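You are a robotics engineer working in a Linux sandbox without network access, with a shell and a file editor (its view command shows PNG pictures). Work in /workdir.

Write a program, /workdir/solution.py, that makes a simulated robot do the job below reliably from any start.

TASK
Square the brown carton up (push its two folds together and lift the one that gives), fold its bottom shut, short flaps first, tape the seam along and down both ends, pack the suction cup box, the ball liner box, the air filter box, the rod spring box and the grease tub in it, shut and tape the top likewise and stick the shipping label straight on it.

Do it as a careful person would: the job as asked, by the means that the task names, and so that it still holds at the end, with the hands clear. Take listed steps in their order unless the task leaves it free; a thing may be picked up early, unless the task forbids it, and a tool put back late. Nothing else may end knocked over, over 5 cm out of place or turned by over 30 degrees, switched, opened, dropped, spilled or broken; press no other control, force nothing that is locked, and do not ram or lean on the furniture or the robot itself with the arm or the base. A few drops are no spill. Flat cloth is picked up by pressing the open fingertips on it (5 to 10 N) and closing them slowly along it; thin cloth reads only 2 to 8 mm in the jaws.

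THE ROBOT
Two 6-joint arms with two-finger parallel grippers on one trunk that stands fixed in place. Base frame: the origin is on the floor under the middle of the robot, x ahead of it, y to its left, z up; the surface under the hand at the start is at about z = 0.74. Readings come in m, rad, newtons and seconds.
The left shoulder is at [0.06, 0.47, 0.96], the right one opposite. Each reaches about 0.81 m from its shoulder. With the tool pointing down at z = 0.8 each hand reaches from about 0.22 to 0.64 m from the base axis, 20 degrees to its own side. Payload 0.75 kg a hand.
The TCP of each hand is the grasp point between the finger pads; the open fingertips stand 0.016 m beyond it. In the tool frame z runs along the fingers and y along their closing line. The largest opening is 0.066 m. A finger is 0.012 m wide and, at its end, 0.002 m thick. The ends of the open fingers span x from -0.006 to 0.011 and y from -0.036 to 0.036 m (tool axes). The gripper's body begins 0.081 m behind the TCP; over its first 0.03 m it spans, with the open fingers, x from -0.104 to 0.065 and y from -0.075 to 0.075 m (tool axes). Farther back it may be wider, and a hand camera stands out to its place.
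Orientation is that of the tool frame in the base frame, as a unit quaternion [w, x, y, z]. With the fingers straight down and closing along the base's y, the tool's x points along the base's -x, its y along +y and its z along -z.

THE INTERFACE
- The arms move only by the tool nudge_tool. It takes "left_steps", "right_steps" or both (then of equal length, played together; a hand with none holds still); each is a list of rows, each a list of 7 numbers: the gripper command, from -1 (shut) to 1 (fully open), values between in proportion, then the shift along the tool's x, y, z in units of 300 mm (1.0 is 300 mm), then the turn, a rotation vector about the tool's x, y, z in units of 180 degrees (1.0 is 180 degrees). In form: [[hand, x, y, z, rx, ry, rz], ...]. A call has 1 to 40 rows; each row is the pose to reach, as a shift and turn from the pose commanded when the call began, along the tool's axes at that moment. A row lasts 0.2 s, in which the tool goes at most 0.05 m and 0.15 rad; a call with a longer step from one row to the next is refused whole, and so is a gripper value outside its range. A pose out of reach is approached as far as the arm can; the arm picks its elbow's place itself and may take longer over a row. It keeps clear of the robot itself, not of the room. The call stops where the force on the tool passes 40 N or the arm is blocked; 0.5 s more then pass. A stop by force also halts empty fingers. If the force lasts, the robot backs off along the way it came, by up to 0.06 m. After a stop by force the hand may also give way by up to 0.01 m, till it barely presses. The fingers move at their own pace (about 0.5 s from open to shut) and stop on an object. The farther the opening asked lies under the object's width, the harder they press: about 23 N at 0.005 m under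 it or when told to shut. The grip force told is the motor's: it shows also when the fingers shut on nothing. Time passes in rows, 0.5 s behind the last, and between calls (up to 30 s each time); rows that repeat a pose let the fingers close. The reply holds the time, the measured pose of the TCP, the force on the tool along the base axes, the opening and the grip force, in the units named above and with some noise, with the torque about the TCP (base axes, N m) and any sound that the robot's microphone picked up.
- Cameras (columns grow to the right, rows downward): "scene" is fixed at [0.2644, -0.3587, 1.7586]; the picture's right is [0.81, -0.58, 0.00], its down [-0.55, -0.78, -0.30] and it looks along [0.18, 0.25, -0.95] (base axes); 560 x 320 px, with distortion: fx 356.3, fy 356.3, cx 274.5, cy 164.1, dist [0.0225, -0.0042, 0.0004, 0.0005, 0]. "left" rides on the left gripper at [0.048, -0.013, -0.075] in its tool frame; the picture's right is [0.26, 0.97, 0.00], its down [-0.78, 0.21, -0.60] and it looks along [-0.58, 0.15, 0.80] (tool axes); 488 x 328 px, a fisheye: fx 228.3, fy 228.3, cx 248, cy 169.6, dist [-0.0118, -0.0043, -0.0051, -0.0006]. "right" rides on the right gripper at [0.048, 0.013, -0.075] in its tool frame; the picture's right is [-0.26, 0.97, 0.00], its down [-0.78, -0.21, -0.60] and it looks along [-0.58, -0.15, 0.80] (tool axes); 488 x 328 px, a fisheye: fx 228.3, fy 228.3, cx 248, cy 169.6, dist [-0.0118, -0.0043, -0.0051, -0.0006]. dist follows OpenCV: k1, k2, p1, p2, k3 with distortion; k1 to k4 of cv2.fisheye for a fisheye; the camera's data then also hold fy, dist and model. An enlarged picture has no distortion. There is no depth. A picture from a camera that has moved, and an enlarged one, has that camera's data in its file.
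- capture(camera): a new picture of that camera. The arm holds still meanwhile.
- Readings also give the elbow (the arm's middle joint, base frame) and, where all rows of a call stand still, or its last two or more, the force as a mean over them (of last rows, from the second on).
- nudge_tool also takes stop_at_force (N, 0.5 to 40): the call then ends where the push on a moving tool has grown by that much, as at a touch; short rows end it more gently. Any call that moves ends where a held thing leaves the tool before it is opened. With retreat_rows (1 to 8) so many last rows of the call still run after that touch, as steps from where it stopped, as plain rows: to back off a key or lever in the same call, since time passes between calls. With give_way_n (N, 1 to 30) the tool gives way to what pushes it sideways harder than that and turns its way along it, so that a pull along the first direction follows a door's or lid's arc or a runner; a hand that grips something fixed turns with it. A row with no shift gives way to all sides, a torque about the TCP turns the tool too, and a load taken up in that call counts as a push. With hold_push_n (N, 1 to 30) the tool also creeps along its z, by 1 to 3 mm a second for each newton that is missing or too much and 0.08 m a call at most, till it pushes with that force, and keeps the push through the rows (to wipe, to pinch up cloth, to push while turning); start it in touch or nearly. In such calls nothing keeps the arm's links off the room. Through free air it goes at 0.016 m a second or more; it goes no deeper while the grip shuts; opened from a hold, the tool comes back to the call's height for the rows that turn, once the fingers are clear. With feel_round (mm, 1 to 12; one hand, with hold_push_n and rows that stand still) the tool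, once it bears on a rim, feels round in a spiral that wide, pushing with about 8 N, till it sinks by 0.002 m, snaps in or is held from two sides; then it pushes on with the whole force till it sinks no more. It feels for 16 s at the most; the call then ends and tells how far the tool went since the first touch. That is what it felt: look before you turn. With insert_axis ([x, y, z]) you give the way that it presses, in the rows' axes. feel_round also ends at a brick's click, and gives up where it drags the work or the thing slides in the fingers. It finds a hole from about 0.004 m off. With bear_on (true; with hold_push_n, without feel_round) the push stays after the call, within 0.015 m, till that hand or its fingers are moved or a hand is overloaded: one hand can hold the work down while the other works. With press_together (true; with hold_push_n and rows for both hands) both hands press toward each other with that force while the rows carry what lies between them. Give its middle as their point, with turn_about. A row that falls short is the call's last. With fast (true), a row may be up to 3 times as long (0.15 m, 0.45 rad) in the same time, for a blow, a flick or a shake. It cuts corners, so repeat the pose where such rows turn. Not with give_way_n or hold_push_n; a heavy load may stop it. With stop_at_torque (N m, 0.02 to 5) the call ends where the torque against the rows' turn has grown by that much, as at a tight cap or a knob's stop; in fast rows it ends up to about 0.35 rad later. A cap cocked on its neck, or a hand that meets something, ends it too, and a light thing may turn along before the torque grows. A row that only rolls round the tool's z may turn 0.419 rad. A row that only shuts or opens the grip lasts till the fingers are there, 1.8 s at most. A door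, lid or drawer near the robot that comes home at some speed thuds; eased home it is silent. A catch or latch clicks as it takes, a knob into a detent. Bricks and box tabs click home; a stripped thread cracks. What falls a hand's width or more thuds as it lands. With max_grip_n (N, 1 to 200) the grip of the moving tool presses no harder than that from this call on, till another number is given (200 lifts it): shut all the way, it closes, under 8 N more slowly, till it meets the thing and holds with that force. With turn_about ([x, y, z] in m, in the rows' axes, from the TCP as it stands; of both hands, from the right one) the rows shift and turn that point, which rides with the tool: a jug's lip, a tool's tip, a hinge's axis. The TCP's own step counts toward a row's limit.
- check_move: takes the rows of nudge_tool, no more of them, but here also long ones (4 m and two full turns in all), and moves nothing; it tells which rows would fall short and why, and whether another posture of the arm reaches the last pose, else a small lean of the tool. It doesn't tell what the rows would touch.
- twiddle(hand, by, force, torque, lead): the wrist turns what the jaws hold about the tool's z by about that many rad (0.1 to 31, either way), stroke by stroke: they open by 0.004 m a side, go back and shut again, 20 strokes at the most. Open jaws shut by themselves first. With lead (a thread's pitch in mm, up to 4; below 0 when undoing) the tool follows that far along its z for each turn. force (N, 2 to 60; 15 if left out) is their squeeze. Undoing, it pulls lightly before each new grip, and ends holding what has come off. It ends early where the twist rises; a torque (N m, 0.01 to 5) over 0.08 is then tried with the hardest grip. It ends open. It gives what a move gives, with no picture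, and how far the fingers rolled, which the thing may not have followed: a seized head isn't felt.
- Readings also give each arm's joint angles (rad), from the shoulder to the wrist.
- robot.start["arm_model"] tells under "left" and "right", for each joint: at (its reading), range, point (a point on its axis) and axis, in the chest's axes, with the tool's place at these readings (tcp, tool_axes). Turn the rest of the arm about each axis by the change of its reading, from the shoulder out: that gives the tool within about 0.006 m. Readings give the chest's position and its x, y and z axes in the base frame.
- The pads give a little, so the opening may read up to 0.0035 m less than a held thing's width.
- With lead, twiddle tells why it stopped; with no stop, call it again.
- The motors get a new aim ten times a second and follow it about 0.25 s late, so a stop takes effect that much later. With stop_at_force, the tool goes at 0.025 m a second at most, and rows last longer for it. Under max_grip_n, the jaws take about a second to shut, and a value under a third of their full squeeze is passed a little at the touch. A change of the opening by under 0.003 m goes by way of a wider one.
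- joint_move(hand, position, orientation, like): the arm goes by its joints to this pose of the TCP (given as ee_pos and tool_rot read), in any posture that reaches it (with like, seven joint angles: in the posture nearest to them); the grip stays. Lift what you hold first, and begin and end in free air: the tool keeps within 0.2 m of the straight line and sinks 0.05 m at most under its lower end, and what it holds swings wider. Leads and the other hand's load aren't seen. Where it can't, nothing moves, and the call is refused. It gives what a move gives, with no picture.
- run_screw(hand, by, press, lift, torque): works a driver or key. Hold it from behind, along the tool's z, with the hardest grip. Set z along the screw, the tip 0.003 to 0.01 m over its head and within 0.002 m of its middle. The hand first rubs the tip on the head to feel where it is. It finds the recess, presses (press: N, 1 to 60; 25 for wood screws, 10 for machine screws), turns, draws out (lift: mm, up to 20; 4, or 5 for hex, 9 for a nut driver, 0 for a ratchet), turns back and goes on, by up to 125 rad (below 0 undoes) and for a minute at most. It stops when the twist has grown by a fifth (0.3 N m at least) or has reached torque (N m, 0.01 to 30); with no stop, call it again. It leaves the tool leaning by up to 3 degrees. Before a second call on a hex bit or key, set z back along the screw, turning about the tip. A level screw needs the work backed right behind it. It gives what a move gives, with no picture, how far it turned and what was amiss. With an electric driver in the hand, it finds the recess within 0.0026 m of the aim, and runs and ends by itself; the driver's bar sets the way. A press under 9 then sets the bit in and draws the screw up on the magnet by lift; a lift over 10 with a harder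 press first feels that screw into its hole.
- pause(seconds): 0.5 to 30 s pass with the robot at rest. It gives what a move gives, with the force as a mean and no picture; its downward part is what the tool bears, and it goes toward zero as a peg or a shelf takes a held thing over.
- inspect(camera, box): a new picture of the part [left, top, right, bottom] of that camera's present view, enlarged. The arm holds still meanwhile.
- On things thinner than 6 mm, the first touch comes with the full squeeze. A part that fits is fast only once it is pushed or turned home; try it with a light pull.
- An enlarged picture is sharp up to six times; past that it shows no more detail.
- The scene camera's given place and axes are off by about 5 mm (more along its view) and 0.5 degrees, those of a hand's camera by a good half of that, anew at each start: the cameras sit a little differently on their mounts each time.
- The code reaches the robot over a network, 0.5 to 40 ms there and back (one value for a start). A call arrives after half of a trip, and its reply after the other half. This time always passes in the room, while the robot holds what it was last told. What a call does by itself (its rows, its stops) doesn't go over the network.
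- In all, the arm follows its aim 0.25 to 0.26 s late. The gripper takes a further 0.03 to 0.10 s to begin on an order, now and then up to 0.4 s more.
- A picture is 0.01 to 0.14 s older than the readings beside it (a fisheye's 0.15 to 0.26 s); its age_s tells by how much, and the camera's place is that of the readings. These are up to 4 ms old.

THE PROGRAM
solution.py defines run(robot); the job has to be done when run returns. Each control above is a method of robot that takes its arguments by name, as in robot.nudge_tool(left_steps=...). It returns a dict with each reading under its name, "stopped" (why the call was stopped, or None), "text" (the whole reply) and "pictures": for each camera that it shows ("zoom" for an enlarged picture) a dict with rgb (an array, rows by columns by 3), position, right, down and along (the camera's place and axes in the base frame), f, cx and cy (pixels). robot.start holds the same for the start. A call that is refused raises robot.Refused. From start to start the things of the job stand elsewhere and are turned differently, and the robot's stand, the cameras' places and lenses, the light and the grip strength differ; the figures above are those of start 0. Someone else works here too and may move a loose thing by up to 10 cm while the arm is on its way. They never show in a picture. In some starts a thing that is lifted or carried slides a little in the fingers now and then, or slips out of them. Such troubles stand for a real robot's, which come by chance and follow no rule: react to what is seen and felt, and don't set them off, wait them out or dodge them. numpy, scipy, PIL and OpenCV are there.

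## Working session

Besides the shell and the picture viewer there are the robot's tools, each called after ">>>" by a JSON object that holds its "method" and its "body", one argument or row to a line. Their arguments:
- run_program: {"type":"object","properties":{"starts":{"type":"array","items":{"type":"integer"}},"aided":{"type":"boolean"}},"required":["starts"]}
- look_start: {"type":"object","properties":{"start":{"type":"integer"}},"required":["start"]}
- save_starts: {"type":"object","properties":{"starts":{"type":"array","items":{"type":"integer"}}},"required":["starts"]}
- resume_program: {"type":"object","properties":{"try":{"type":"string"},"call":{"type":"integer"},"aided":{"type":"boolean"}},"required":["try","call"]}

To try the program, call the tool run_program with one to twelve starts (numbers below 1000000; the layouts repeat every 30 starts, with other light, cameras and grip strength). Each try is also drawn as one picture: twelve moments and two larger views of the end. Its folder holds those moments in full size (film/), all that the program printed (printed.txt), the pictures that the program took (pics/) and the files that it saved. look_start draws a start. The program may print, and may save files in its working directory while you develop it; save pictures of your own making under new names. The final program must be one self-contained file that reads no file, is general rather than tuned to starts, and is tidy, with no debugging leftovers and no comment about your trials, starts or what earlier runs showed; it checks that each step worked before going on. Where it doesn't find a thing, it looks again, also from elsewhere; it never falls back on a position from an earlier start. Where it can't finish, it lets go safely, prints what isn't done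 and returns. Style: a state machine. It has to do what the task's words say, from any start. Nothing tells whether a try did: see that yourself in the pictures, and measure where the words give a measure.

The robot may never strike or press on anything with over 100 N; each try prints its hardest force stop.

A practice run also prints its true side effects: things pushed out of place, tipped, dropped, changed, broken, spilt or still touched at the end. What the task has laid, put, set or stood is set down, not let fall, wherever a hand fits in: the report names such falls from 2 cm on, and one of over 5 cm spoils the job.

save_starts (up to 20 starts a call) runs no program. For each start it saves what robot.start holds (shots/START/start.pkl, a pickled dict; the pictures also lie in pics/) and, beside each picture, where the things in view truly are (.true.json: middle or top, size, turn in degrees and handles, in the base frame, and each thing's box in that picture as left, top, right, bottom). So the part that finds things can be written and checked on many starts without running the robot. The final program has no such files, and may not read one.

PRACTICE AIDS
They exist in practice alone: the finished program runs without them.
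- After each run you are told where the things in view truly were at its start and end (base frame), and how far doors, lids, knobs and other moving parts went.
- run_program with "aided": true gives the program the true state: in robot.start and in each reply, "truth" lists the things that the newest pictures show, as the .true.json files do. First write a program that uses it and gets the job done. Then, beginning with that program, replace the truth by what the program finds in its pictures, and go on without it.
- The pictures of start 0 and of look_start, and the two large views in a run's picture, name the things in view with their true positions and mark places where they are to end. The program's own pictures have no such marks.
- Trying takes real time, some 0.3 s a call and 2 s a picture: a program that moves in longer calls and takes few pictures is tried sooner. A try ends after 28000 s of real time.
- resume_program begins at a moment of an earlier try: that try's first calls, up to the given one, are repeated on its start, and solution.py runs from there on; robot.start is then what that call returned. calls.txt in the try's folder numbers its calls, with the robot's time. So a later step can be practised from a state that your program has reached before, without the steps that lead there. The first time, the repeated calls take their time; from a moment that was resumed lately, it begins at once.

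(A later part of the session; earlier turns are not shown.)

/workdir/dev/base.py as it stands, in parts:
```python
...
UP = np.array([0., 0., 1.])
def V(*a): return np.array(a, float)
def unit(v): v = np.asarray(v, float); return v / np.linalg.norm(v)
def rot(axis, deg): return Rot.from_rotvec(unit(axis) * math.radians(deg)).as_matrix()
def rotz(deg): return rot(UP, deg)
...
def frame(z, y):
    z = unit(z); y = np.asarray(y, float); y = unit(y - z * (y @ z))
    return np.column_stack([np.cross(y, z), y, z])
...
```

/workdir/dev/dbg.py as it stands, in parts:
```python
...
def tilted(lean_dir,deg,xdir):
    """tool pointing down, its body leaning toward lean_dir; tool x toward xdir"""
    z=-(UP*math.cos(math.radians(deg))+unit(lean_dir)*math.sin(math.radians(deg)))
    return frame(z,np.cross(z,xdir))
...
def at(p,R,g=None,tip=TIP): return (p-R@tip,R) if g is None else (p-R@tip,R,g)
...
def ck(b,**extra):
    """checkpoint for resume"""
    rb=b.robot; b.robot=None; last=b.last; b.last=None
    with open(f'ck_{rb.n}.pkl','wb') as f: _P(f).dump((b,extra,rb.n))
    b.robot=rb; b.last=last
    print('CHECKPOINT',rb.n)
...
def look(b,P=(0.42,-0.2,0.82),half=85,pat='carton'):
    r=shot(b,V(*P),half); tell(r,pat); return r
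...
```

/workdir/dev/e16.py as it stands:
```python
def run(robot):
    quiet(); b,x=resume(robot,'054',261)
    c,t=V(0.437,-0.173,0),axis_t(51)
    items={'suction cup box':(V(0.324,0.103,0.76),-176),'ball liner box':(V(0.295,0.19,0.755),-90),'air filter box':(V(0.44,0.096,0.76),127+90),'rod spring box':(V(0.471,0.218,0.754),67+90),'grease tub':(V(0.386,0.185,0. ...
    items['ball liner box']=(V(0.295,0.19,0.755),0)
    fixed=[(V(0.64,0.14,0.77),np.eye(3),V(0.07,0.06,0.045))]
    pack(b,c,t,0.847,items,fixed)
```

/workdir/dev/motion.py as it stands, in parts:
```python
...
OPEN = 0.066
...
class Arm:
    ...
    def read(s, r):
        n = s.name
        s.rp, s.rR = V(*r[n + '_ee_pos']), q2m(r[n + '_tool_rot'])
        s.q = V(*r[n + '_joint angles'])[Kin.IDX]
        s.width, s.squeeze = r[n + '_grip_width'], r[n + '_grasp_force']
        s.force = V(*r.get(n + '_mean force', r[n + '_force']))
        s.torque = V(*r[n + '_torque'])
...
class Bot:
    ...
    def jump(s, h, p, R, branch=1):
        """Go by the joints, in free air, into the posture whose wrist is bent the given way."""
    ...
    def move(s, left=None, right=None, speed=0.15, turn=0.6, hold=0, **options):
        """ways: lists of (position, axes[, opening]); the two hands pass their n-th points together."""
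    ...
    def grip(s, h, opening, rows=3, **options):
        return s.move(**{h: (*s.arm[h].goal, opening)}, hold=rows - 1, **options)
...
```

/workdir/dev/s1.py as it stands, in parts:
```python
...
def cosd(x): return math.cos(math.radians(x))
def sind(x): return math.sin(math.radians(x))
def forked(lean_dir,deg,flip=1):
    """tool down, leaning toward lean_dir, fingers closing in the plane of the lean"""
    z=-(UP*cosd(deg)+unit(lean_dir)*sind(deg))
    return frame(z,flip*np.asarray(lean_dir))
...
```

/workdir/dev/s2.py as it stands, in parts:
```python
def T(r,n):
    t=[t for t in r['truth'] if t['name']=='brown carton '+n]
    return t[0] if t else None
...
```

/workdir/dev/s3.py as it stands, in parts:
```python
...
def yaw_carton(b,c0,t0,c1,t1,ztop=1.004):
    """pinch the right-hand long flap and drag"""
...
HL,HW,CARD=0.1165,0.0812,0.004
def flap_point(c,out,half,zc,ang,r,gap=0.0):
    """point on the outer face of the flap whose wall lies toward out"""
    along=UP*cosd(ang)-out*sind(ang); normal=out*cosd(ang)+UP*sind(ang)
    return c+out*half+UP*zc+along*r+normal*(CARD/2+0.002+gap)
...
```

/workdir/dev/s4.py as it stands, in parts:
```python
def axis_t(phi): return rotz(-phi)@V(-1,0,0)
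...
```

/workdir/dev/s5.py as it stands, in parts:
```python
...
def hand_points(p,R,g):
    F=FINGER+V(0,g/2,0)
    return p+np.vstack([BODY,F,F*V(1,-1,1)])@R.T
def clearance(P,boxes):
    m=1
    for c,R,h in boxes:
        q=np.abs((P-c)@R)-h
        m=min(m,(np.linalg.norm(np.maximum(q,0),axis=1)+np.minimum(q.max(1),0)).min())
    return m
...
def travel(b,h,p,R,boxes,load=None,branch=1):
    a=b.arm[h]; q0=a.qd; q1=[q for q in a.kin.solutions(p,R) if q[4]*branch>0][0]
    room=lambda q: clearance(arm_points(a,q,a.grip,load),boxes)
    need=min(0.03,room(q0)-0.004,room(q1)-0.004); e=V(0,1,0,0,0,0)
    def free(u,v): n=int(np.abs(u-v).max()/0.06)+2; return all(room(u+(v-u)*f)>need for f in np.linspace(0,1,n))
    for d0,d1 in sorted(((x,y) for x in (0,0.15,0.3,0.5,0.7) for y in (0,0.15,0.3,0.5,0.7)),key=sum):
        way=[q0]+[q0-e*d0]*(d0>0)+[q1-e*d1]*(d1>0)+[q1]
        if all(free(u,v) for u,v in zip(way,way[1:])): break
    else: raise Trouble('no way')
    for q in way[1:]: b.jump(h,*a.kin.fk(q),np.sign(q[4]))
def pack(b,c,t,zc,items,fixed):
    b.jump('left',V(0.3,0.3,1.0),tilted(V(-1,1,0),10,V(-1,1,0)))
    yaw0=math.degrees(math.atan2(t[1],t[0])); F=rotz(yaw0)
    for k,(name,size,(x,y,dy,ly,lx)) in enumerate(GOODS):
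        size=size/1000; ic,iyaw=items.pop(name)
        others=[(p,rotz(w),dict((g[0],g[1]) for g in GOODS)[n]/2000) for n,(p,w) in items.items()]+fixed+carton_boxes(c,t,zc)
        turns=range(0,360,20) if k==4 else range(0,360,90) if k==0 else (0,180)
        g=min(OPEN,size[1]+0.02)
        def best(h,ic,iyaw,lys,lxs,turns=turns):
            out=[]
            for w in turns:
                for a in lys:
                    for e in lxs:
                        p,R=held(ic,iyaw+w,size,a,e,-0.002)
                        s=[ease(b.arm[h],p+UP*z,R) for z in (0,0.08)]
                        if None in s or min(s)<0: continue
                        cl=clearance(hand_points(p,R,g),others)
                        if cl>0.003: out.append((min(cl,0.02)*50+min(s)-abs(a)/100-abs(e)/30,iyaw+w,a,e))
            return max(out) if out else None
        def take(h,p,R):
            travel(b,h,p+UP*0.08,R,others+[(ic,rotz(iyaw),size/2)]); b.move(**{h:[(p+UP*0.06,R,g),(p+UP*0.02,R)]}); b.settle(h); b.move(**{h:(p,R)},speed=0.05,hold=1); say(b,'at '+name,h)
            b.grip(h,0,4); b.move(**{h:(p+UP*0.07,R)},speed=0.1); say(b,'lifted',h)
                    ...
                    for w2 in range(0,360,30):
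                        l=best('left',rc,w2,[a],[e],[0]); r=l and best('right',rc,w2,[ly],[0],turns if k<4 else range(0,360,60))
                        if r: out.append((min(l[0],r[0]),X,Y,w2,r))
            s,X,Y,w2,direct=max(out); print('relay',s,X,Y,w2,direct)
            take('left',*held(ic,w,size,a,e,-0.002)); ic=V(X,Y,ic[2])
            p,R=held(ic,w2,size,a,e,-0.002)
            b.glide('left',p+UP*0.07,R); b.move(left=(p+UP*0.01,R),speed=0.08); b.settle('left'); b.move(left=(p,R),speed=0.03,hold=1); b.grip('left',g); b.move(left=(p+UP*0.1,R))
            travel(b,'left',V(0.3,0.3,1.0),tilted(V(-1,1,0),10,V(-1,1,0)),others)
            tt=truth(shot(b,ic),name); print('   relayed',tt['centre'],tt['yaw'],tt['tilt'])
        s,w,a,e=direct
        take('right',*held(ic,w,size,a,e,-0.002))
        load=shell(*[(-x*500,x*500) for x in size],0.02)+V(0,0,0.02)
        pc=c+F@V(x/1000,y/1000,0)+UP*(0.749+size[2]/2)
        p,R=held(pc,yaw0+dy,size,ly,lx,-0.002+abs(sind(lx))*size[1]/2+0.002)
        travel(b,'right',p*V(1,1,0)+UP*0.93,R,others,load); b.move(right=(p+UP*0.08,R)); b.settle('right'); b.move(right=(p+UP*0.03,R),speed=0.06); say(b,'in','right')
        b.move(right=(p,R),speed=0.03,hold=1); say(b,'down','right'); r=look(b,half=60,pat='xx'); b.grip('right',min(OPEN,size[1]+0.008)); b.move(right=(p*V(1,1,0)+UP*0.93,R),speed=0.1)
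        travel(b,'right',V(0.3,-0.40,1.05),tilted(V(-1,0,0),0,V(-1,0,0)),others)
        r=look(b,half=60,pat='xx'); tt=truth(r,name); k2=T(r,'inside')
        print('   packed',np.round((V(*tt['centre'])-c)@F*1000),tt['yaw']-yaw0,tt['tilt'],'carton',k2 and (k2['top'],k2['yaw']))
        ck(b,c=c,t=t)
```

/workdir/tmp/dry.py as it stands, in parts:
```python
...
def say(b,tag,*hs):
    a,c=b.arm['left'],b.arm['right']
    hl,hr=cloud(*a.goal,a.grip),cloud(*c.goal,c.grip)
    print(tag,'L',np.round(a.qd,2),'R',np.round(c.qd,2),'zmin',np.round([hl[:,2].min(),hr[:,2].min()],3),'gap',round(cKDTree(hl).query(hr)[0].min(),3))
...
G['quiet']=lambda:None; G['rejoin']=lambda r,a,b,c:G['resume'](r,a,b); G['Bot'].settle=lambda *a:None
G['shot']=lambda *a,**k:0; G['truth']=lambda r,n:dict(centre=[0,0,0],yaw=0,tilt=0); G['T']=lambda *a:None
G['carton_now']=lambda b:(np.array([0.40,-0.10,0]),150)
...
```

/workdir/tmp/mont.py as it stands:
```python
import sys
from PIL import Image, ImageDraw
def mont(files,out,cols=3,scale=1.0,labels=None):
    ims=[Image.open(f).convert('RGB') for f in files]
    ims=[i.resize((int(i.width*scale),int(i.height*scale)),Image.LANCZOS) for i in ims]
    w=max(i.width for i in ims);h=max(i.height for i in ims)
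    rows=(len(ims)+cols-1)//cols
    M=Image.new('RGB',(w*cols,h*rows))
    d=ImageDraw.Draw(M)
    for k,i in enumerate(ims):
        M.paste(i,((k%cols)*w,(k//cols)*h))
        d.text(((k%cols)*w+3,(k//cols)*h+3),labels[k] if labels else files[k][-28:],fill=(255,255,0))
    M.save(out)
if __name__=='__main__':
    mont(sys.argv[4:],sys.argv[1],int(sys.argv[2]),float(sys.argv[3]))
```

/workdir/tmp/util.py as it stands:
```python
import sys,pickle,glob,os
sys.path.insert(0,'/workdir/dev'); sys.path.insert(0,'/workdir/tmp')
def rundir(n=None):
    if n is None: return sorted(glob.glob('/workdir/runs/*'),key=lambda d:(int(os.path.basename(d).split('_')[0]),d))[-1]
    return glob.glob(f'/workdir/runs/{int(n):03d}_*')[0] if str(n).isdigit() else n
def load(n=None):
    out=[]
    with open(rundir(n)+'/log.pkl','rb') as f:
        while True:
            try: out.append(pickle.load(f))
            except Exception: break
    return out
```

View /workdir/tmp/a.png

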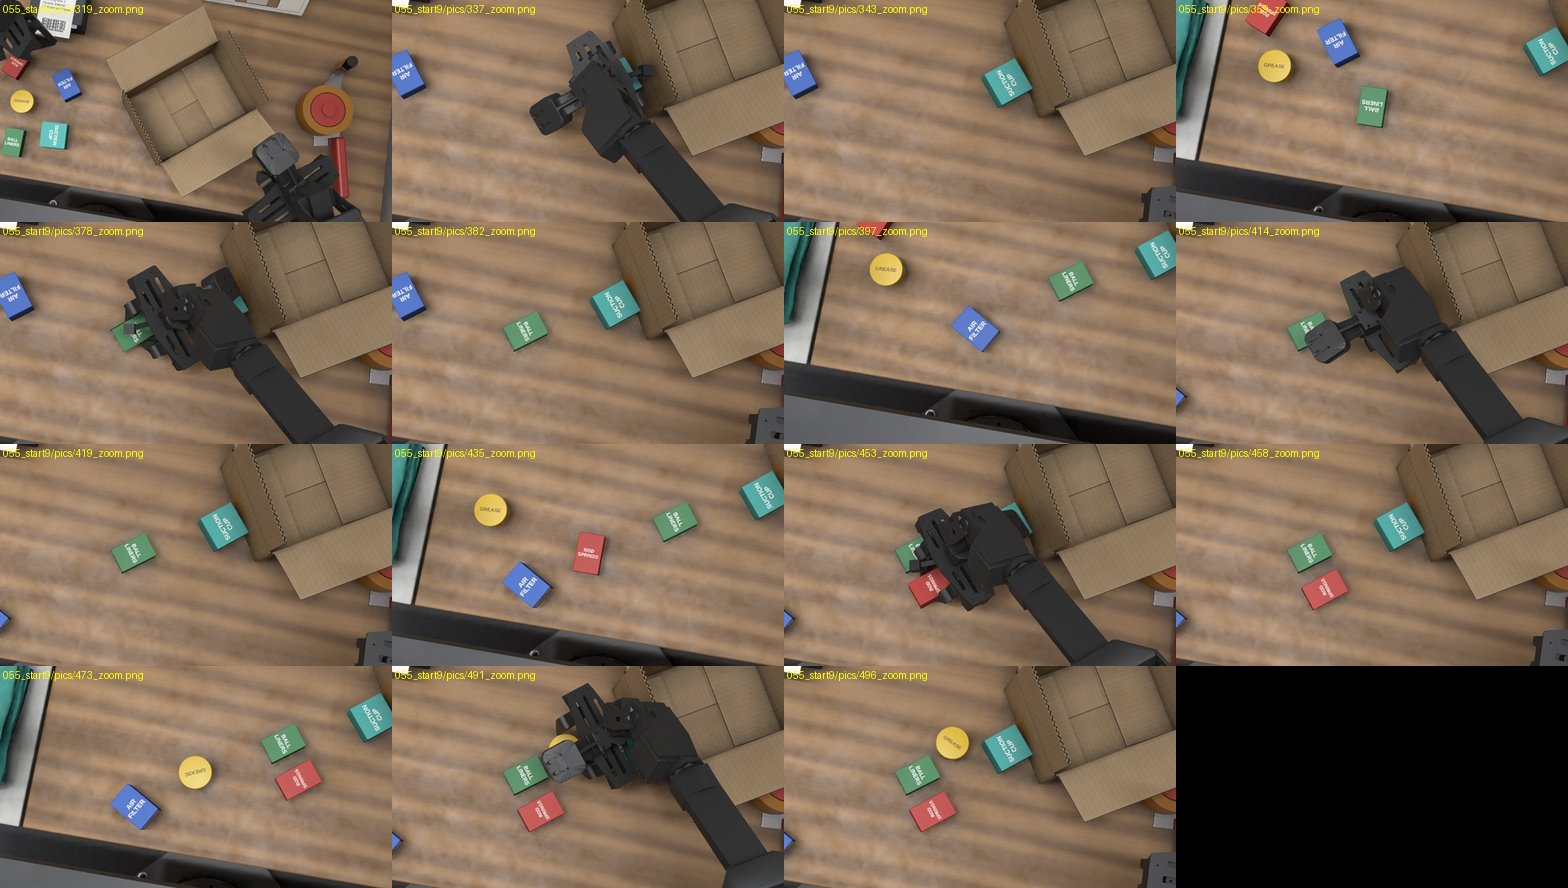

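```bash
cd /workdir; ls runs/055_start9/film; sed -n 258,282p runs/055_start9/calls.txt; python3 - <<'EOF'
import sys; sys.path[:0]=['tmp','dev']
from util import load
import numpy as np
np.set_printoptions(precision=3,suppress=True,linewidth=170)
L=load(55)
for i,(n,k,r) in enumerate(L[:18]):
    if 'right_ee_pos' in r: print(i,n,r['clock'],r['right_ee_pos'],r['right_force'],np.array(r['right_joint angles']),r['stopped'] if 'stopped' in r else '',[l for l in r.get('text','').split('\n') if 'heard' in l])
EOF
python3 tmp/mont.py tmp/a.png 3 0.8 $(ls runs/055_start9/film/*.png | head -6)
```

```text
00_330s.png
01_347s.png
02_366s.png
03_386s.png
04_407s.png
05_431s.png
06_481s.png
07_508s.png
08_535s.png
09_564s.png
10_595s.png
11_614s.png
258 382.8 s inspect
259 385.8 s nudge_tool
260 387.6 s nudge_tool
261 387.6 s inspect
262 389.2 s joint_move
263 391.0 s joint_move
264 392.7 s joint_move
265 393.6 s joint_move
266 394.5 s nudge_tool
267 395.4 s nudge_tool
268 396.6 s nudge_tool
269 398.1 s nudge_tool
270 399.4 s nudge_tool
271 401.2 s joint_move
272 402.9 s joint_move
273 404.6 s joint_move
274 405.7 s nudge_tool
275 406.6 s nudge_tool
276 408.1 s nudge_tool
277 410.1 s nudge_tool
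278 410.1 s inspect
279 411.2 s nudge_tool
280 413.3 s nudge_tool
281 414.2 s joint_move
282 415.6 s joint_move
0 start 387.6 [0.3029, -0.2895, 1.0065] [-0.1, -0.2, -2.9] [ 0.593 -0.424  0.     2.227  0.086  0.932 -0.225] None []
1 joint_move 389.2 [0.3026, -0.2897, 1.0074] [0.7, 0.5, -2.9] [ 0.593 -0.426  0.     2.225  0.086  0.934 -0.225] None []
2 joint_move 391.0 [0.3692, -0.0893, 1.0277] [-2.5, -4.5, -2.5] [0.838 0.157 0.    1.55  0.152 0.988 1.138] None []
3 joint_move 392.7 [0.3255, 0.113, 0.9577] [-5.3, -9.4, -1.5] [1.084 0.738 0.    0.871 0.225 1.045 2.508] None []
4 joint_move 393.6 [0.3225, 0.107, 0.8646] [0.5, 0.4, 2.6] [1.084 0.887 0.    0.867 0.223 1.045 2.508] None []
5 nudge_tool 394.5 [0.3231, 0.1069, 0.806] [0.7, 1.9, 1.9] [1.084 0.962 0.    0.922 0.237 0.922 2.482] None []
6 nudge_tool 395.4 [0.3227, 0.1072, 0.8002] [0.1, 1.4, 1.8] [1.084 0.97  0.    0.927 0.244 0.906 2.471] None []
7 nudge_tool 396.6 [0.3226, 0.107, 0.7807] [0.9, 0.4, 1.7] [1.084 1.    0.    0.935 0.253 0.867 2.459] None []
8 nudge_tool 398.1 [0.3222, 0.1076, 0.7799] [-1.5, -3.4, 5.3] [1.084 1.002 0.    0.939 0.26  0.859 2.452] None []
9 nudge_tool 399.4 [0.3221, 0.1061, 0.8398] [1.4, -0.2, -3.8] [1.084 0.918 0.    0.888 0.229 1.007 2.508] None []
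10 joint_move 401.2 [0.3966, 0.0082, 0.8686] [5.6, 9.0, -1.8] [0.951 0.761 0.    1.056 0.019 1.105 1.189] None []
11 joint_move 402.9 [0.4508, -0.1044, 0.8959] [5.8, 7.0, -1.3] [ 0.82   0.62   0.     1.216 -0.195  1.201 -0.129] None []
12 joint_move 404.6 [0.4794, -0.2246, 0.9298] [6.0, 6.0, -1.0] [ 0.686  0.468  0.     1.395 -0.405  1.281 -1.45 ] None []
13 nudge_tool 405.7 [0.4801, -0.2233, 0.8725] [0.5, 0.8, 1.6] [ 0.684  0.539  0.     1.475 -0.424  1.134 -1.381] None []
14 nudge_tool 406.6 [0.4803, -0.2246, 0.8699] [1.5, 0.8, 2.1] [ 0.684  0.543  0.     1.48  -0.431  1.131 -1.381] None []
15 nudge_tool 408.1 [0.4788, -0.2261, 0.82] [0.1, 0.2, 2.1] [ 0.684  0.621  0.     1.529 -0.463  1.018 -1.321] None []
16 nudge_tool 410.1 [0.4789, -0.2265, 0.789] [-0.2, 0.9, 3.1] [ 0.684  0.682  0.     1.539 -0.485  0.956 -1.283] None []
```

View /workdir/tmp/a.png

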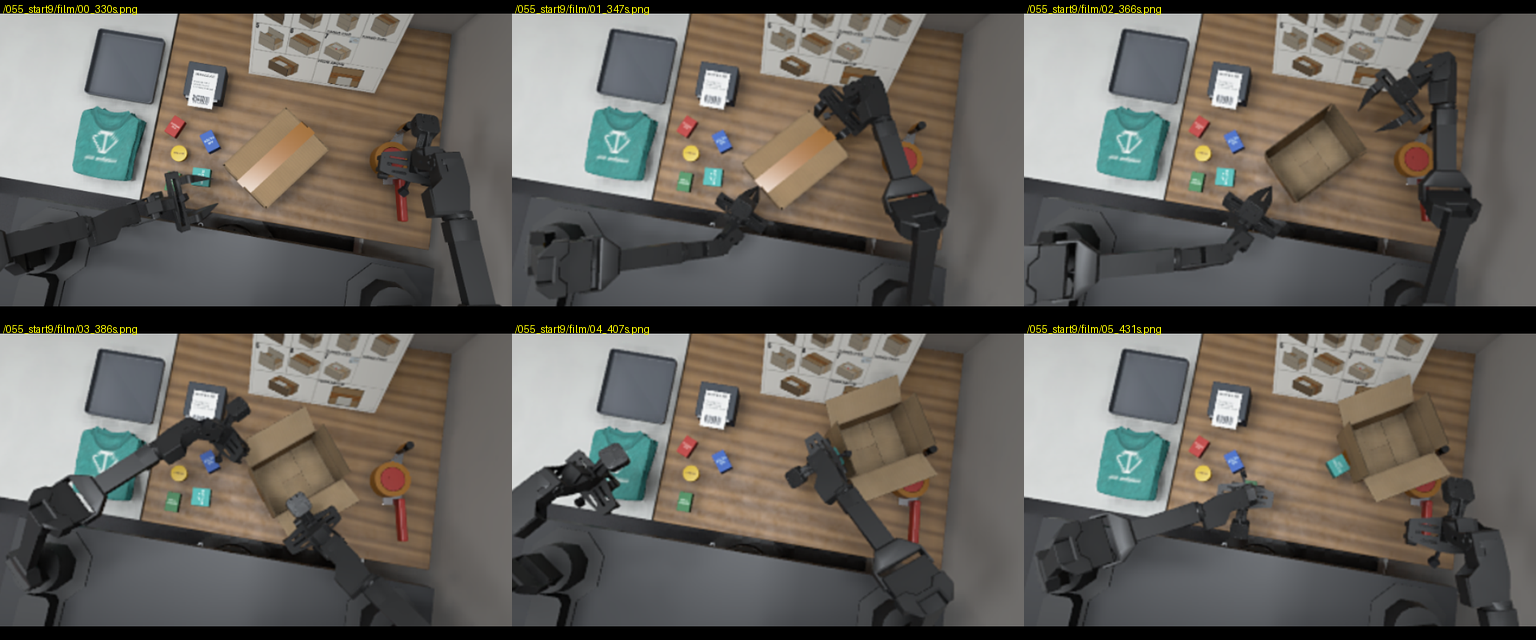

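```bash
cd /workdir; python3 - <<'EOF'
s=open('dev/s5.py').read()
s=s.replace("need=min(0.03,room(q0)-0.004,room(q1)-0.004)","need=max(0.002,min(0.025,room(q0)-0.004,room(q1)-0.004))")
s=s.replace("others=[(p,rotz(w)","solid=[(c+UP*0.83,F,V(0.12,0.085,0.096))]+[(c+UP*0.81,F,V(0.12,0.157,0.07))]\n        others=[(p,rotz(w)")
s=s.replace("travel(b,h,p+UP*0.08,R,others+","travel(b,h,p+UP*0.08,R,solid+others+").replace("p*V(1,1,0)+UP*0.93,R,others,load","p*V(1,1,0)+UP*0.985,R,solid+others,load").replace("UP*0.93,R),speed","UP*0.985,R),speed")
s=s.replace(",others)\n",",solid+others)\n").replace("clearance(hand_points(p,R,g),solid+others)","clearance(hand_points(p,R,g),others)")
s=s.replace("tt['yaw'],tt['tilt'])\n","tt['yaw'],tt['tilt'],'aimed',ic); ic=V(*tt['centre'])\n",1)
s=s.replace("r=look(b,half=60,pat='xx'); b.grip","b.grip")
s+='''
def return_flap(b,c,t,zc,a0,c1,t1):
    def pose(c,t,ang,g,back=0.0,press=0.0):
        m=np.cross(t,UP); Q=rot(t,ang)
        return at(c-m*HW+UP*(zc-press)+Q@(UP*(0.045+back)-t*back*0.4),Q@tilted(-t,25,t),g)
    p,R,g=pose(c,t,a0,0.05,0.07); b.jump('right',p+UP*0.04,R); b.move(right=[(p,R,g),pose(c,t,a0,0.05)],speed=0.06,hold=1); b.grip('right',0,4); say(b,'pinch','right'); look(b)
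    b.move(right=[pose(c,t,a,0,0,0.003) for a in np.linspace(a0,48,10)],speed=0.06,turn=0.5,hold=1); say(b,'48','right'); look(b)
    b.move(right=[pose(c,t,a,0,0,0.001) for a in (30,15,0)],speed=0.06,turn=0.5)
    ang=math.degrees(math.atan2(np.cross(t,t1)[2],t@t1))
    b.move(right=[pose(c+(c1-c)*f,rotz(ang*f)@t,0,0) for f in np.linspace(0,1,5)],speed=0.06,hold=1); say(b,'dragged','right')
    b.grip('right',0.04); b.move(right=pose(c1,t1,0,0.04,0.08)); b.jump('right',V(0.3,-0.40,1.05),tilted(V(-1,0,0),0,V(-1,0,0)))
    return look(b)
def fold_short(b,c,t,zr):
    def pose(side,ang,r=0.05,out=0.0):
        o=t*side
        hinge=c+UP*zr+o*0.1135
        along=UP*cosd(ang)-o*sind(ang); normal=o*cosd(ang)+UP*sind(ang)
        R=forked(o,np.interp(ang,[0,90,135],[35,30,28] if side>0 else [30,20,15]),side)
        return at(hinge+along*r+normal*(0.005+out),R,0.0)
    for h,s in (('left',1),('right',-1)):
        p,R,g=pose(s,0,0.06,0.03); b.jump(h,p+UP*0.05,R)
    b.move(left=pose(1,0,0.06,0.02),right=pose(-1,0,0.06,0.02)); say(b,'outside')
    def rr(t): return np.interp(t,[0,90,140],[0.06,0.055,0.06])
    for angs in ((0,15,30,45,60,75,90),(105,120,135)):
        b.move(left=[pose(1,t,rr(t)) for t in angs],right=[pose(-1,t,rr(t)) for t in angs],speed=0.05,hold=1); say(b,f'{angs[-1]}'); look(b,pat='top')
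    b.move(left=[pose(1,t,0.045) for t in (110,85,60)],right=[pose(-1,t,0.045) for t in (110,85,60)],speed=0.04)
    (pl,Rl),(pr,Rr)=b.arm['left'].goal,b.arm['right'].goal
    b.move(left=(pl+UP*0.06+t*0.1,Rl),right=(pr+UP*0.09-t*0.02,Rr))
    b.jump('right',V(0.3,-0.40,1.05),tilted(V(-1,0,0),0,V(-1,0,0)))
    return look(b)
def where(r,c,t):
    k=T(r,'inside')
    if not k: print('   no inside'); return c,t
    print('   inside',k['top'],k['yaw']); return V(*k['top'][:2],0),axis_t(-k['yaw']%180)
'''
open('dev/s5.py','w').write(s)
s=open('dev/e16.py').read()
s+='''    r=return_flap(b,c,t,0.847,-65,V(0.41,-0.11,0),axis_t(42)); c,t=where(r,V(0.41,-0.11,0),axis_t(42)); ck(b,c=c,t=t)
    r=fold_short(b,c,t,0.843); c,t=where(r,c,t); ck(b,c=c,t=t)
'''
open('dev/e16.py','w').write(s)
EOF
dev/run.sh dev/s1.py dev/s2.py dev/s3.py dev/s4.py dev/s5.py dev/e16.py; sed -i "s/G\['truth'\]=lambda r,n:dict(centre=\[0,0,0\]/G['truth']=lambda r,n:dict(centre=[0.33,0.02,0.76]/" tmp/dry.py; time python3 tmp/dry.py | cut -c1-170 | tail -22
```

```text
built
   packed [217. -38. 760.] -129.00000000000003 0 carton None
left rod spring box 1.6 337 0 0
relay 1.4000000000000001 0.3400000000000001 0.019999999999999997 180 (1.4000000000000001, 180, 20, 0)
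at rod spring box L [0.55 0.72 1.5  0.   0.92 0.15] R [ 0.28 -0.36  1.97  0.    1.53  0.28] zmin [0.75  1.034] gap 0.546
lifted L [0.55 0.59 1.47 0.   1.08 0.15] R [ 0.28 -0.36  1.97  0.    1.53  0.28] zmin [0.82  1.034] gap 0.525
   relayed [0.33, 0.02, 0.76] 0 0 aimed [0.34  0.02  0.754]
at rod spring box L [ 0.59 -0.3   2.1   0.04  1.17 -0.2 ] R [ 1.18  0.87  1.21 -0.4   0.96 -1.75] zmin [0.983 0.757] gap 0.208
lifted L [ 0.59 -0.3   2.1   0.04  1.17 -0.2 ] R [ 1.18  0.76  1.18 -0.36  1.1  -1.81] zmin [0.983 0.827] gap 0.182
in L [ 0.59 -0.3   2.1   0.04  1.17 -0.2 ] R [0.67 0.67 1.47 0.37 1.2  1.42] zmin [0.983 0.795] gap 0.361
down L [ 0.59 -0.3   2.1   0.04  1.17 -0.2 ] R [0.67 0.73 1.47 0.38 1.14 1.4 ] zmin [0.983 0.765] gap 0.376
   packed [217. -38. 760.] -129.00000000000003 0 carton None
left grease tub 1.5232173078418156 340 0 0
relay 1.4000000000000001 0.3400000000000001 0.019999999999999997 180 (1.4000000000000001, 360, -20, 0)
at grease tub L [0.72 0.57 1.74 0.   0.82 0.37] R [ 0.28 -0.36  1.97  0.    1.53  0.28] zmin [0.76  1.034] gap 0.493
lifted L [0.72 0.43 1.71 0.   1.   0.37] R [ 0.28 -0.36  1.97  0.    1.53  0.28] zmin [0.83  1.034] gap 0.475
   relayed [0.33, 0.02, 0.76] 0 0 aimed [0.34  0.02  0.759]
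at grease tub L [ 0.59 -0.3   2.1   0.04  1.17 -0.2 ] R [ 1.18  0.87  1.21 -0.39  0.97  1.39] zmin [0.983 0.759] gap 0.204
lifted L [ 0.59 -0.3   2.1   0.04  1.17 -0.2 ] R [ 1.18  0.75  1.17 -0.36  1.11  1.33] zmin [0.983 0.829] gap 0.181
in L [ 0.59 -0.3   2.1   0.04  1.17 -0.2 ] R [ 0.51  0.64  1.48  0.46  0.96 -2.03] zmin [0.983 0.804] gap 0.358
down L [ 0.59 -0.3   2.1   0.04  1.17 -0.2 ] R [ 0.51  0.7   1.49  0.49  0.9  -2.07] zmin [0.983 0.774] gap 0.369
   packed [217. -38. 760.] -129.00000000000003 0 carton None
pinch L [ 0.59 -0.3   2.1   0.04  1.17 -0.2 ] R [ 0.17  0.24  2.63  2.04  1.04 -1.12] zmin [0.983 0.831] gap 0.521Traceback (most recent call last):
  File "/workdir/tmp/dry.py", line 25, in <module>
    G['run'](Fake())
    ~~~~~~~~^^^^^^^^
  File "solution.py", line 640, in run
    r=return_flap(b,c,t,0.847,-65,V(0.41,-0.11,0),axis_t(42)); c,t=where(r,V(0.41,-0.11,0),axis_t(42)); ck(b,c=c,t=t)
  File "solution.py", line 605, in return_flap
    b.move(right=[pose(c,t,a,0,0,0.003) for a in np.linspace(a0,48,10)],speed=0.06,turn=0.5,hold=1); say(b,'48','right'); look(b)
    ~~~~~~^^^^^^^^^^^^^^^^^^^^^^^^^^^^^^^^^^^^^^^^^^^^^^^^^^^^^^^^^^^^^^^^^^^^^^^^^^^^^^^^^^^^^^^^^
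  File "solution.py", line 203, in move
    a.stick = kept; raise Trouble(f'{h} hand cannot reach {p}, {q2}')
                    ^^^^^^^^^^^^^^^^^^^^^^^^^^^^^^^^^^^^^^^^^^^^^^^^^
<run_path>.Trouble: right hand cannot reach [ 0.4138 -0.2051  0.8827], None

real	0m4.864s
user	0m4.136s
sys	0m0.426s
```

```bash
cd /workdir; python3 - <<'EOF'
s=open('dev/s5.py').read()
s+='''
def gather(b,c,t,zc):
    m=np.cross(t,UP)
    def pose(side,ang,r,gap=0.0):
        o=m*side
        R=tilted(unit(o+t*1.3),48,t) if side>0 else tilted(o,np.interp(ang,[-60,0],[45,25]),o)
        return at(flap_point(c+t*0.03,o,HW,zc,ang,r,gap),R,0.0 if side>0 else OPEN)
    for h,s in (('left',1),('right',-1)):
        p,R,g=pose(s,-85,0.11); b.jump(h,p+UP*0.10,R)
    b.move(left=pose(1,-85,0.11),right=pose(-1,-85,0.11),speed=0.08); say(b,'outside')
    for angs in ((-80,-65,-50),(-35,-20,-5),(10,25),(45,)):
        rr=lambda a: np.interp(a,[-80,-50,0],[0.08,0.065,0.055])
        b.move(left=[pose(1,a,rr(a)) for a in angs],right=[pose(-1,a,rr(a)) for a in angs],speed=0.04,hold=1); say(b,f'{angs[-1]}'); look(b,pat='top',half=65)
    b.move(left=[pose(1,a,0.055) for a in (25,0,-25)],right=[pose(-1,a,0.055) for a in (25,0,-25)],speed=0.04)
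    (pl,Rl),(pr,Rr)=b.arm['left'].goal,b.arm['right'].goal
    b.move(left=(pl+UP*0.10+V(0,0.12,0),Rl),right=(pr+UP*0.10,Rr)); b.jump('right',V(0.3,-0.40,1.05),tilted(V(-1,0,0),0,V(-1,0,0))); return look(b)
'''
open('dev/s5.py','w').write(s)
s=open('dev/e16.py').read()
s=s.replace("    r=return_flap(b,c,t,0.847,-65,V(0.41,-0.11,0),axis_t(42)); c,t=where(r,V(0.41,-0.11,0),axis_t(42)); ck(b,c=c,t=t)\n",
"""    c,t=where(look(b),c,t); c,t=where(gather(b,c,t,0.847),c,t); ck(b,c=c,t=t)
    yaw_carton(b,c,t,V(0.41,-0.11,0),axis_t(42),0.927); b.jump('right',V(0.3,-0.40,1.05),tilted(V(-1,0,0),0,V(-1,0,0))); c,t=where(look(b),V(0.41,-0.11,0),axis_t(42)); ck(b,c=c,t=t)
""")
open('dev/e16.py','w').write(s)
EOF
dev/run.sh dev/s1.py dev/s2.py dev/s3.py dev/s4.py dev/s5.py dev/e16.py;  time python3 tmp/dry.py | cut -c1-170 | tail -17
```

```text
built
   relayed [0.33, 0.02, 0.76] 0 0 aimed [0.34  0.02  0.754]
at rod spring box L [ 0.59 -0.3   2.1   0.04  1.17 -0.2 ] R [ 1.18  0.87  1.21 -0.4   0.96 -1.75] zmin [0.983 0.757] gap 0.208
lifted L [ 0.59 -0.3   2.1   0.04  1.17 -0.2 ] R [ 1.18  0.76  1.18 -0.36  1.1  -1.81] zmin [0.983 0.827] gap 0.182
in L [ 0.59 -0.3   2.1   0.04  1.17 -0.2 ] R [0.67 0.67 1.47 0.37 1.2  1.42] zmin [0.983 0.795] gap 0.361
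down L [ 0.59 -0.3   2.1   0.04  1.17 -0.2 ] R [0.67 0.73 1.47 0.38 1.14 1.4 ] zmin [0.983 0.765] gap 0.376
   packed [217. -38. 760.] -129.00000000000003 0 carton None
left grease tub 1.5232173078418156 340 0 0
relay 1.4000000000000001 0.3400000000000001 0.019999999999999997 180 (1.4000000000000001, 360, -20, 0)
at grease tub L [0.72 0.57 1.74 0.   0.82 0.37] R [ 0.28 -0.36  1.97  0.    1.53  0.28] zmin [0.76  1.034] gap 0.493
lifted L [0.72 0.43 1.71 0.   1.   0.37] R [ 0.28 -0.36  1.97  0.    1.53  0.28] zmin [0.83  1.034] gap 0.475
   relayed [0.33, 0.02, 0.76] 0 0 aimed [0.34  0.02  0.759]
at grease tub L [ 0.59 -0.3   2.1   0.04  1.17 -0.2 ] R [ 1.18  0.87  1.21 -0.39  0.97  1.39] zmin [0.983 0.759] gap 0.204
lifted L [ 0.59 -0.3   2.1   0.04  1.17 -0.2 ] R [ 1.18  0.75  1.17 -0.36  1.11  1.33] zmin [0.983 0.829] gap 0.181
in L [ 0.59 -0.3   2.1   0.04  1.17 -0.2 ] R [ 0.51  0.64  1.48  0.46  0.96 -2.03] zmin [0.983 0.804] gap 0.358
down L [ 0.59 -0.3   2.1   0.04  1.17 -0.2 ] R [ 0.51  0.7   1.49  0.49  0.9  -2.07] zmin [0.983 0.774] gap 0.369
   packed [217. -38. 760.] -129.00000000000003 0 carton None
   no insideTraceback (most recent call last):
  File "/workdir/tmp/dry.py", line 25, in <module>
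    G['run'](Fake())
    ~~~~~~~~^^^^^^^^
  File "solution.py", line 656, in run
    c,t=where(look(b),c,t); c,t=where(gather(b,c,t,0.847),c,t); ck(b,c=c,t=t)
                                      ~~~~~~^^^^^^^^^^^^^
  File "solution.py", line 641, in gather
    p,R,g=pose(s,-85,0.11); b.jump(h,p+UP*0.10,R)
                            ~~~~~~^^^^^^^^^^^^^^^
  File "solution.py", line 169, in jump
    if not found: raise Trouble(f'{h} hand cannot reach {p}')
                  ^^^^^^^^^^^^^^^^^^^^^^^^^^^^^^^^^^^^^^^^^^^
<run_path>.Trouble: left hand cannot reach [ 0.5694 -0.0192  0.9653]

real	0m3.528s
user	0m3.336s
sys	0m0.256s
```

```bash
cd /workdir; python3 - <<'EOF'
s=open('dev/s5.py').read()
s=s.replace("R=tilted(unit(o+t*1.3),48,t) if side>0","R=tilted(unit(o*0.35+t),np.interp(ang,[-50,30],[66,55]),t) if side>0").replace("flap_point(c+t*0.03,o,HW,zc,ang,r,gap)","flap_point(c+t*(0.085 if side>0 else 0.065),o,HW,zc,ang,r,gap)")
s=s.replace("p,R,g=pose(s,-85,0.11); b.jump(h,p+UP*0.10,R)","p,R,g=pose(s,-85,0.105); b.jump(h,p+UP*0.10,R)").replace("-85,0.11)","-85,0.105)")
open('dev/s5.py','w').write(s)
EOF
dev/run.sh dev/s1.py dev/s2.py dev/s3.py dev/s4.py dev/s5.py dev/e16.py;  time python3 tmp/dry.py 2>&1| cut -c1-170 | tail -17
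```

```text
built
   no inside
pinch L [ 0.74 -0.11  1.73  0.    1.52  0.74] R [ 0.66  0.24  1.78 -0.    1.12  1.55] zmin [1.034 0.891] gap 0.361
turned L [ 0.74 -0.11  1.73  0.    1.52  0.74] R [0.79 0.3  1.68 0.   1.16 1.53] zmin [1.034 0.893] gap 0.303
   no inside
Traceback (most recent call last):
  File "/workdir/tmp/dry.py", line 25, in <module>
    G['run'](Fake())
    ~~~~~~~~^^^^^^^^
  File "solution.py", line 658, in run
    r=fold_short(b,c,t,0.843); c,t=where(r,c,t); ck(b,c=c,t=t)
  File "solution.py", line 619, in fold_short
    p,R,g=pose(s,0,0.06,0.03); b.jump(h,p+UP*0.05,R)
                               ~~~~~~^^^^^^^^^^^^^^^
  File "solution.py", line 169, in jump
    if not found: raise Trouble(f'{h} hand cannot reach {p}')
                  ^^^^^^^^^^^^^^^^^^^^^^^^^^^^^^^^^^^^^^^^^^^
<run_path>.Trouble: right hand cannot reach [ 0.529  -0.2117  0.9669]
real	0m3.819s
user	0m3.731s
sys	0m0.237s
```

```bash
cd /workdir; python3 - <<'EOF'
s=open('dev/s5.py').read()
s=s.replace("""        R=forked(o,np.interp(ang,[0,90,135],[35,30,28] if side>0 else [30,20,15]),side)
        return at(hinge+along*r""","""        m=np.cross(t,UP); z=-unit(UP+o*math.tan(math.radians(np.interp(ang,[0,90,135],[35,30,28] if side>0 else [22,15,12])))-m*(0.12 if side>0 else 0.22))
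        R=frame(z,np.cross(z,-m))
        return at(hinge+m*0.015+along*r""")
s=s.replace("p,R,g=pose(s,0,0.06,0.03); b.jump(h,p+UP*0.05,R)","p,R,g=pose(s,0,0.06,0.02); b.jump(h,p+UP*0.04,R)")
open('dev/s5.py','w').write(s)
EOF
dev/run.sh dev/s1.py dev/s2.py dev/s3.py dev/s4.py dev/s5.py dev/e16.py;  time python3 tmp/dry.py 2>&1| cut -c1-170 | tail -16
```

```text
built
down L [ 0.59 -0.3   2.1   0.04  1.17 -0.2 ] R [ 0.51  0.7   1.49  0.49  0.9  -2.07] zmin [0.983 0.774] gap 0.369
   packed [217. -38. 760.] -129.00000000000003 0 carton None
   no inside
outside L [ 0.6   0.79  1.46  1.83  0.59 -1.46] R [ 1.07 -0.19  2.79 -2.23  0.34  2.54] zmin [0.831 0.849] gap 0.347
-50 L [ 0.7   0.68  1.53  1.88  0.5  -1.44] R [ 0.96 -0.18  2.55 -1.27  0.19  1.48] zmin [0.865 0.883] gap 0.244
-5 L [ 0.8   0.62  1.49  1.51  0.36 -1.12] R [ 0.88 -0.03  2.18 -0.17  0.54  0.32] zmin [0.892 0.901] gap 0.122
25 L [ 0.87  0.63  1.45  1.18  0.32 -0.82] R [ 0.86  0.07  2.06 -0.13  0.59  0.27] zmin [0.895 0.897] gap 0.077
45 L [ 0.9   0.64  1.45  1.17  0.29 -0.79] R [ 0.85  0.14  2.01 -0.13  0.57  0.26] zmin [0.885 0.887] gap 0.067
   no inside
pinch L [ 0.74 -0.11  1.73  0.    1.52  0.74] R [ 0.66  0.24  1.78 -0.    1.12  1.55] zmin [1.034 0.891] gap 0.361
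turned L [ 0.74 -0.11  1.73  0.    1.52  0.74] R [0.79 0.3  1.68 0.   1.16 1.53] zmin [1.034 0.893] gap 0.303
   no inside
outside L [ 1.21  0.38  1.66 -0.6   0.67  2.47] R [ 0.38  0.69  1.05  0.44  1.39 -0.5 ] zmin [0.902 0.902] gap 0.235
90 L [ 1.13  0.72  1.23 -0.42  0.78  2.23] R [ 0.57  0.6   1.38  0.35  1.05 -0.41] zmin [0.847 0.847] gap 0.052
135 L [ 1.13  0.78  1.27 -0.43  0.72  2.27] R [ 0.57  0.66  1.42  0.32  0.93 -0.42] zmin [0.803 0.803] gap 0.061
   no inside
real	0m4.268s
user	0m4.117s
sys	0m0.257s
```

```bash
cd /workdir; sed -i 's/np.interp(ang,\[-60,0\],\[45,25\])/np.interp(ang,[-60,0],[28,22])/' dev/s5.py; dev/run.sh dev/s1.py dev/s2.py dev/s3.py dev/s4.py dev/s5.py dev/e16.py;  python3 tmp/dry.py 2>&1| cut -c1-170 | tail -13 | head -5
```

```text
built
outside L [ 0.6   0.79  1.46  1.83  0.59 -1.46] R [ 0.97 -0.19  2.59 -0.47  0.3   0.71] zmin [0.831 0.85 ] gap 0.302
-50 L [ 0.7   0.68  1.53  1.88  0.5  -1.44] R [ 0.91 -0.12  2.36 -0.24  0.46  0.42] zmin [0.865 0.884] gap 0.206
-5 L [ 0.8   0.62  1.49  1.51  0.36 -1.12] R [ 0.87  0.    2.12 -0.12  0.64  0.27] zmin [0.892 0.901] gap 0.112
25 L [ 0.87  0.63  1.45  1.18  0.32 -0.82] R [ 0.85  0.1   2.01 -0.1   0.66  0.24] zmin [0.895 0.897] gap 0.073
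45 L [ 0.9   0.64  1.45  1.17  0.29 -0.79] R [ 0.84  0.16  1.96 -0.1   0.64  0.23] zmin [0.885 0.887] gap 0.061
```

>>> {"method": "resume_program", "body": {
  "try": "054_start9",
  "call": 261,
  "aided": true
}}

```text
start 9: the program ran to its end; ended at 665 s after 197 calls; force stops 0; side effects: none; picture: runs/056_start9/film.png
truly, at the start (base frame, m): suction cup box middle [0.324, 0.103, 0.76], turned -176.0 degrees; brown carton inside top [0.365, -0.095, 0.823], turned -90.0 degrees; ball liner box middle [0.295, 0.19, 0.755], turned -90.0 degrees; air filter box middle [0.44, 0.096, 0.76], turned 127.0 degrees; rod spring box middle [0.471, 0.218, 0.754], turned 67.0 degrees; grease tub middle [0.386, 0.185, 0.759], turned -86.0 degrees; shipping label middle [0.59, 0.14, 0.815], turned -90.0 degrees; brown carton front bottom flap middle [0.319, -0.095, 0.742], turned to 0.0 degrees (shut 90.0, open 0.0); brown carton left bottom flap middle [0.323, -0.06, 0.748], turned to 0.0 degrees (shut 90.0, open 0.0); brown carton back bottom flap middle [0.319, -0.255, 0.751], turned to 0.0 degrees (shut 90.0, open 0.0); brown carton left wall middle [0.41, -0.06, 0.748], turned to 2.0 degrees (shut 90.0, open 0.0); brown carton back wall middle [0.41, -0.255, 0.751], turned to 178.0 degrees (shut 90.0, open 0.0); brown carton left top flap middle [0.497, -0.06, 0.748], turned to 0.0 degrees (shut 90.0, open 0.0); brown carton front top flap middle [0.501, -0.095, 0.742], turned to 0.0 degrees (shut 90.0, open 0.0); brown carton back top flap middle [0.501, -0.255, 0.751], turned to 0.0 degrees (shut 90.0, open 0.0); folded teal t-shirt middle [0.386, 0.41, 0.791], turned -90.0 degrees
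truly, at the end (base frame, m): brown carton middle [0.471, -0.059, 0.792], turned -43.0 degrees; suction cup box middle [0.467, -0.172, 0.767], turned 46.0 degrees; brown carton inside top [0.415, -0.119, 0.748], turned -43.0 degrees; ball liner box middle [0.391, -0.056, 0.762], turned -133.0 degrees; air filter box middle [0.282, 0.107, 0.76], turned -30.0 degrees; rod spring box middle [0.342, -0.092, 0.761], turned 46.0 degrees; grease tub middle [0.439, -0.103, 0.762], turned -107.0 degrees; shipping label middle [0.59, 0.14, 0.815], turned -90.0 degrees; brown carton left top flap middle [0.354, -0.063, 0.857], turned to 63.7 degrees (shut 90.0, open 0.0); brown carton left wall middle [0.328, -0.037, 0.793], turned to 91.9 degrees (shut 90.0, open 0.0); brown carton front top flap middle [0.479, -0.051, 0.882], turned to -16.4 degrees (shut 90.0, open 0.0); brown carton back top flap middle [0.356, -0.174, 0.884], turned to 0.3 degrees (shut 90.0, open 0.0); brown carton left bottom flap middle [0.357, -0.066, 0.746], turned to 89.7 degrees (shut 90.0, open 0.0); brown carton back wall middle [0.355, -0.175, 0.793], turned to 88.1 degrees (shut 90.0, open 0.0); brown carton front bottom flap middle [0.443, -0.089, 0.742], turned to 89.9 degrees (shut 90.0, open 0.0); brown carton back bottom flap middle [0.383, -0.145, 0.742], turned to 89.9 degrees (shut 90.0, open 0.0)
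truly, parts that move: brown carton front bottom flap turns from 90 (shut) to 0 (open) degrees: 0 at the start, 0 to 89.9 on the way, 89.9 at the end; brown carton left bottom flap turns from 90 (shut) to 0 (open) degrees: 0 at the start, 0 to 89.7 on the way, 89.7 at the end; brown carton back bottom flap turns from 90 (shut) to 0 (open) degrees: 0 at the start, 0 to 90 on the way, 89.9 at the end; brown carton left wall turns from 90 (shut) to 0 (open) degrees: 2 at the start, 2 to 91.9 on the way, 91.9 at the end; brown carton back wall turns from 90 (shut) to 0 (open) degrees: 178 at the start, 88.1 to 178 on the way, 88.1 at the end; brown carton left top flap turns from 90 (shut) to 0 (open) degrees: 0 at the start, -1.5 to 123 on the way, 63.7 at the end; brown carton front top flap turns from 90 (shut) to 0 (open) degrees: 0 at the start, -60.6 to 4.6 on the way, -16.4 at the end; brown carton back top flap turns from 90 (shut) to 0 (open) degrees: 0 at the start, -68.7 to 42.8 on the way, 0.3 at the end
```

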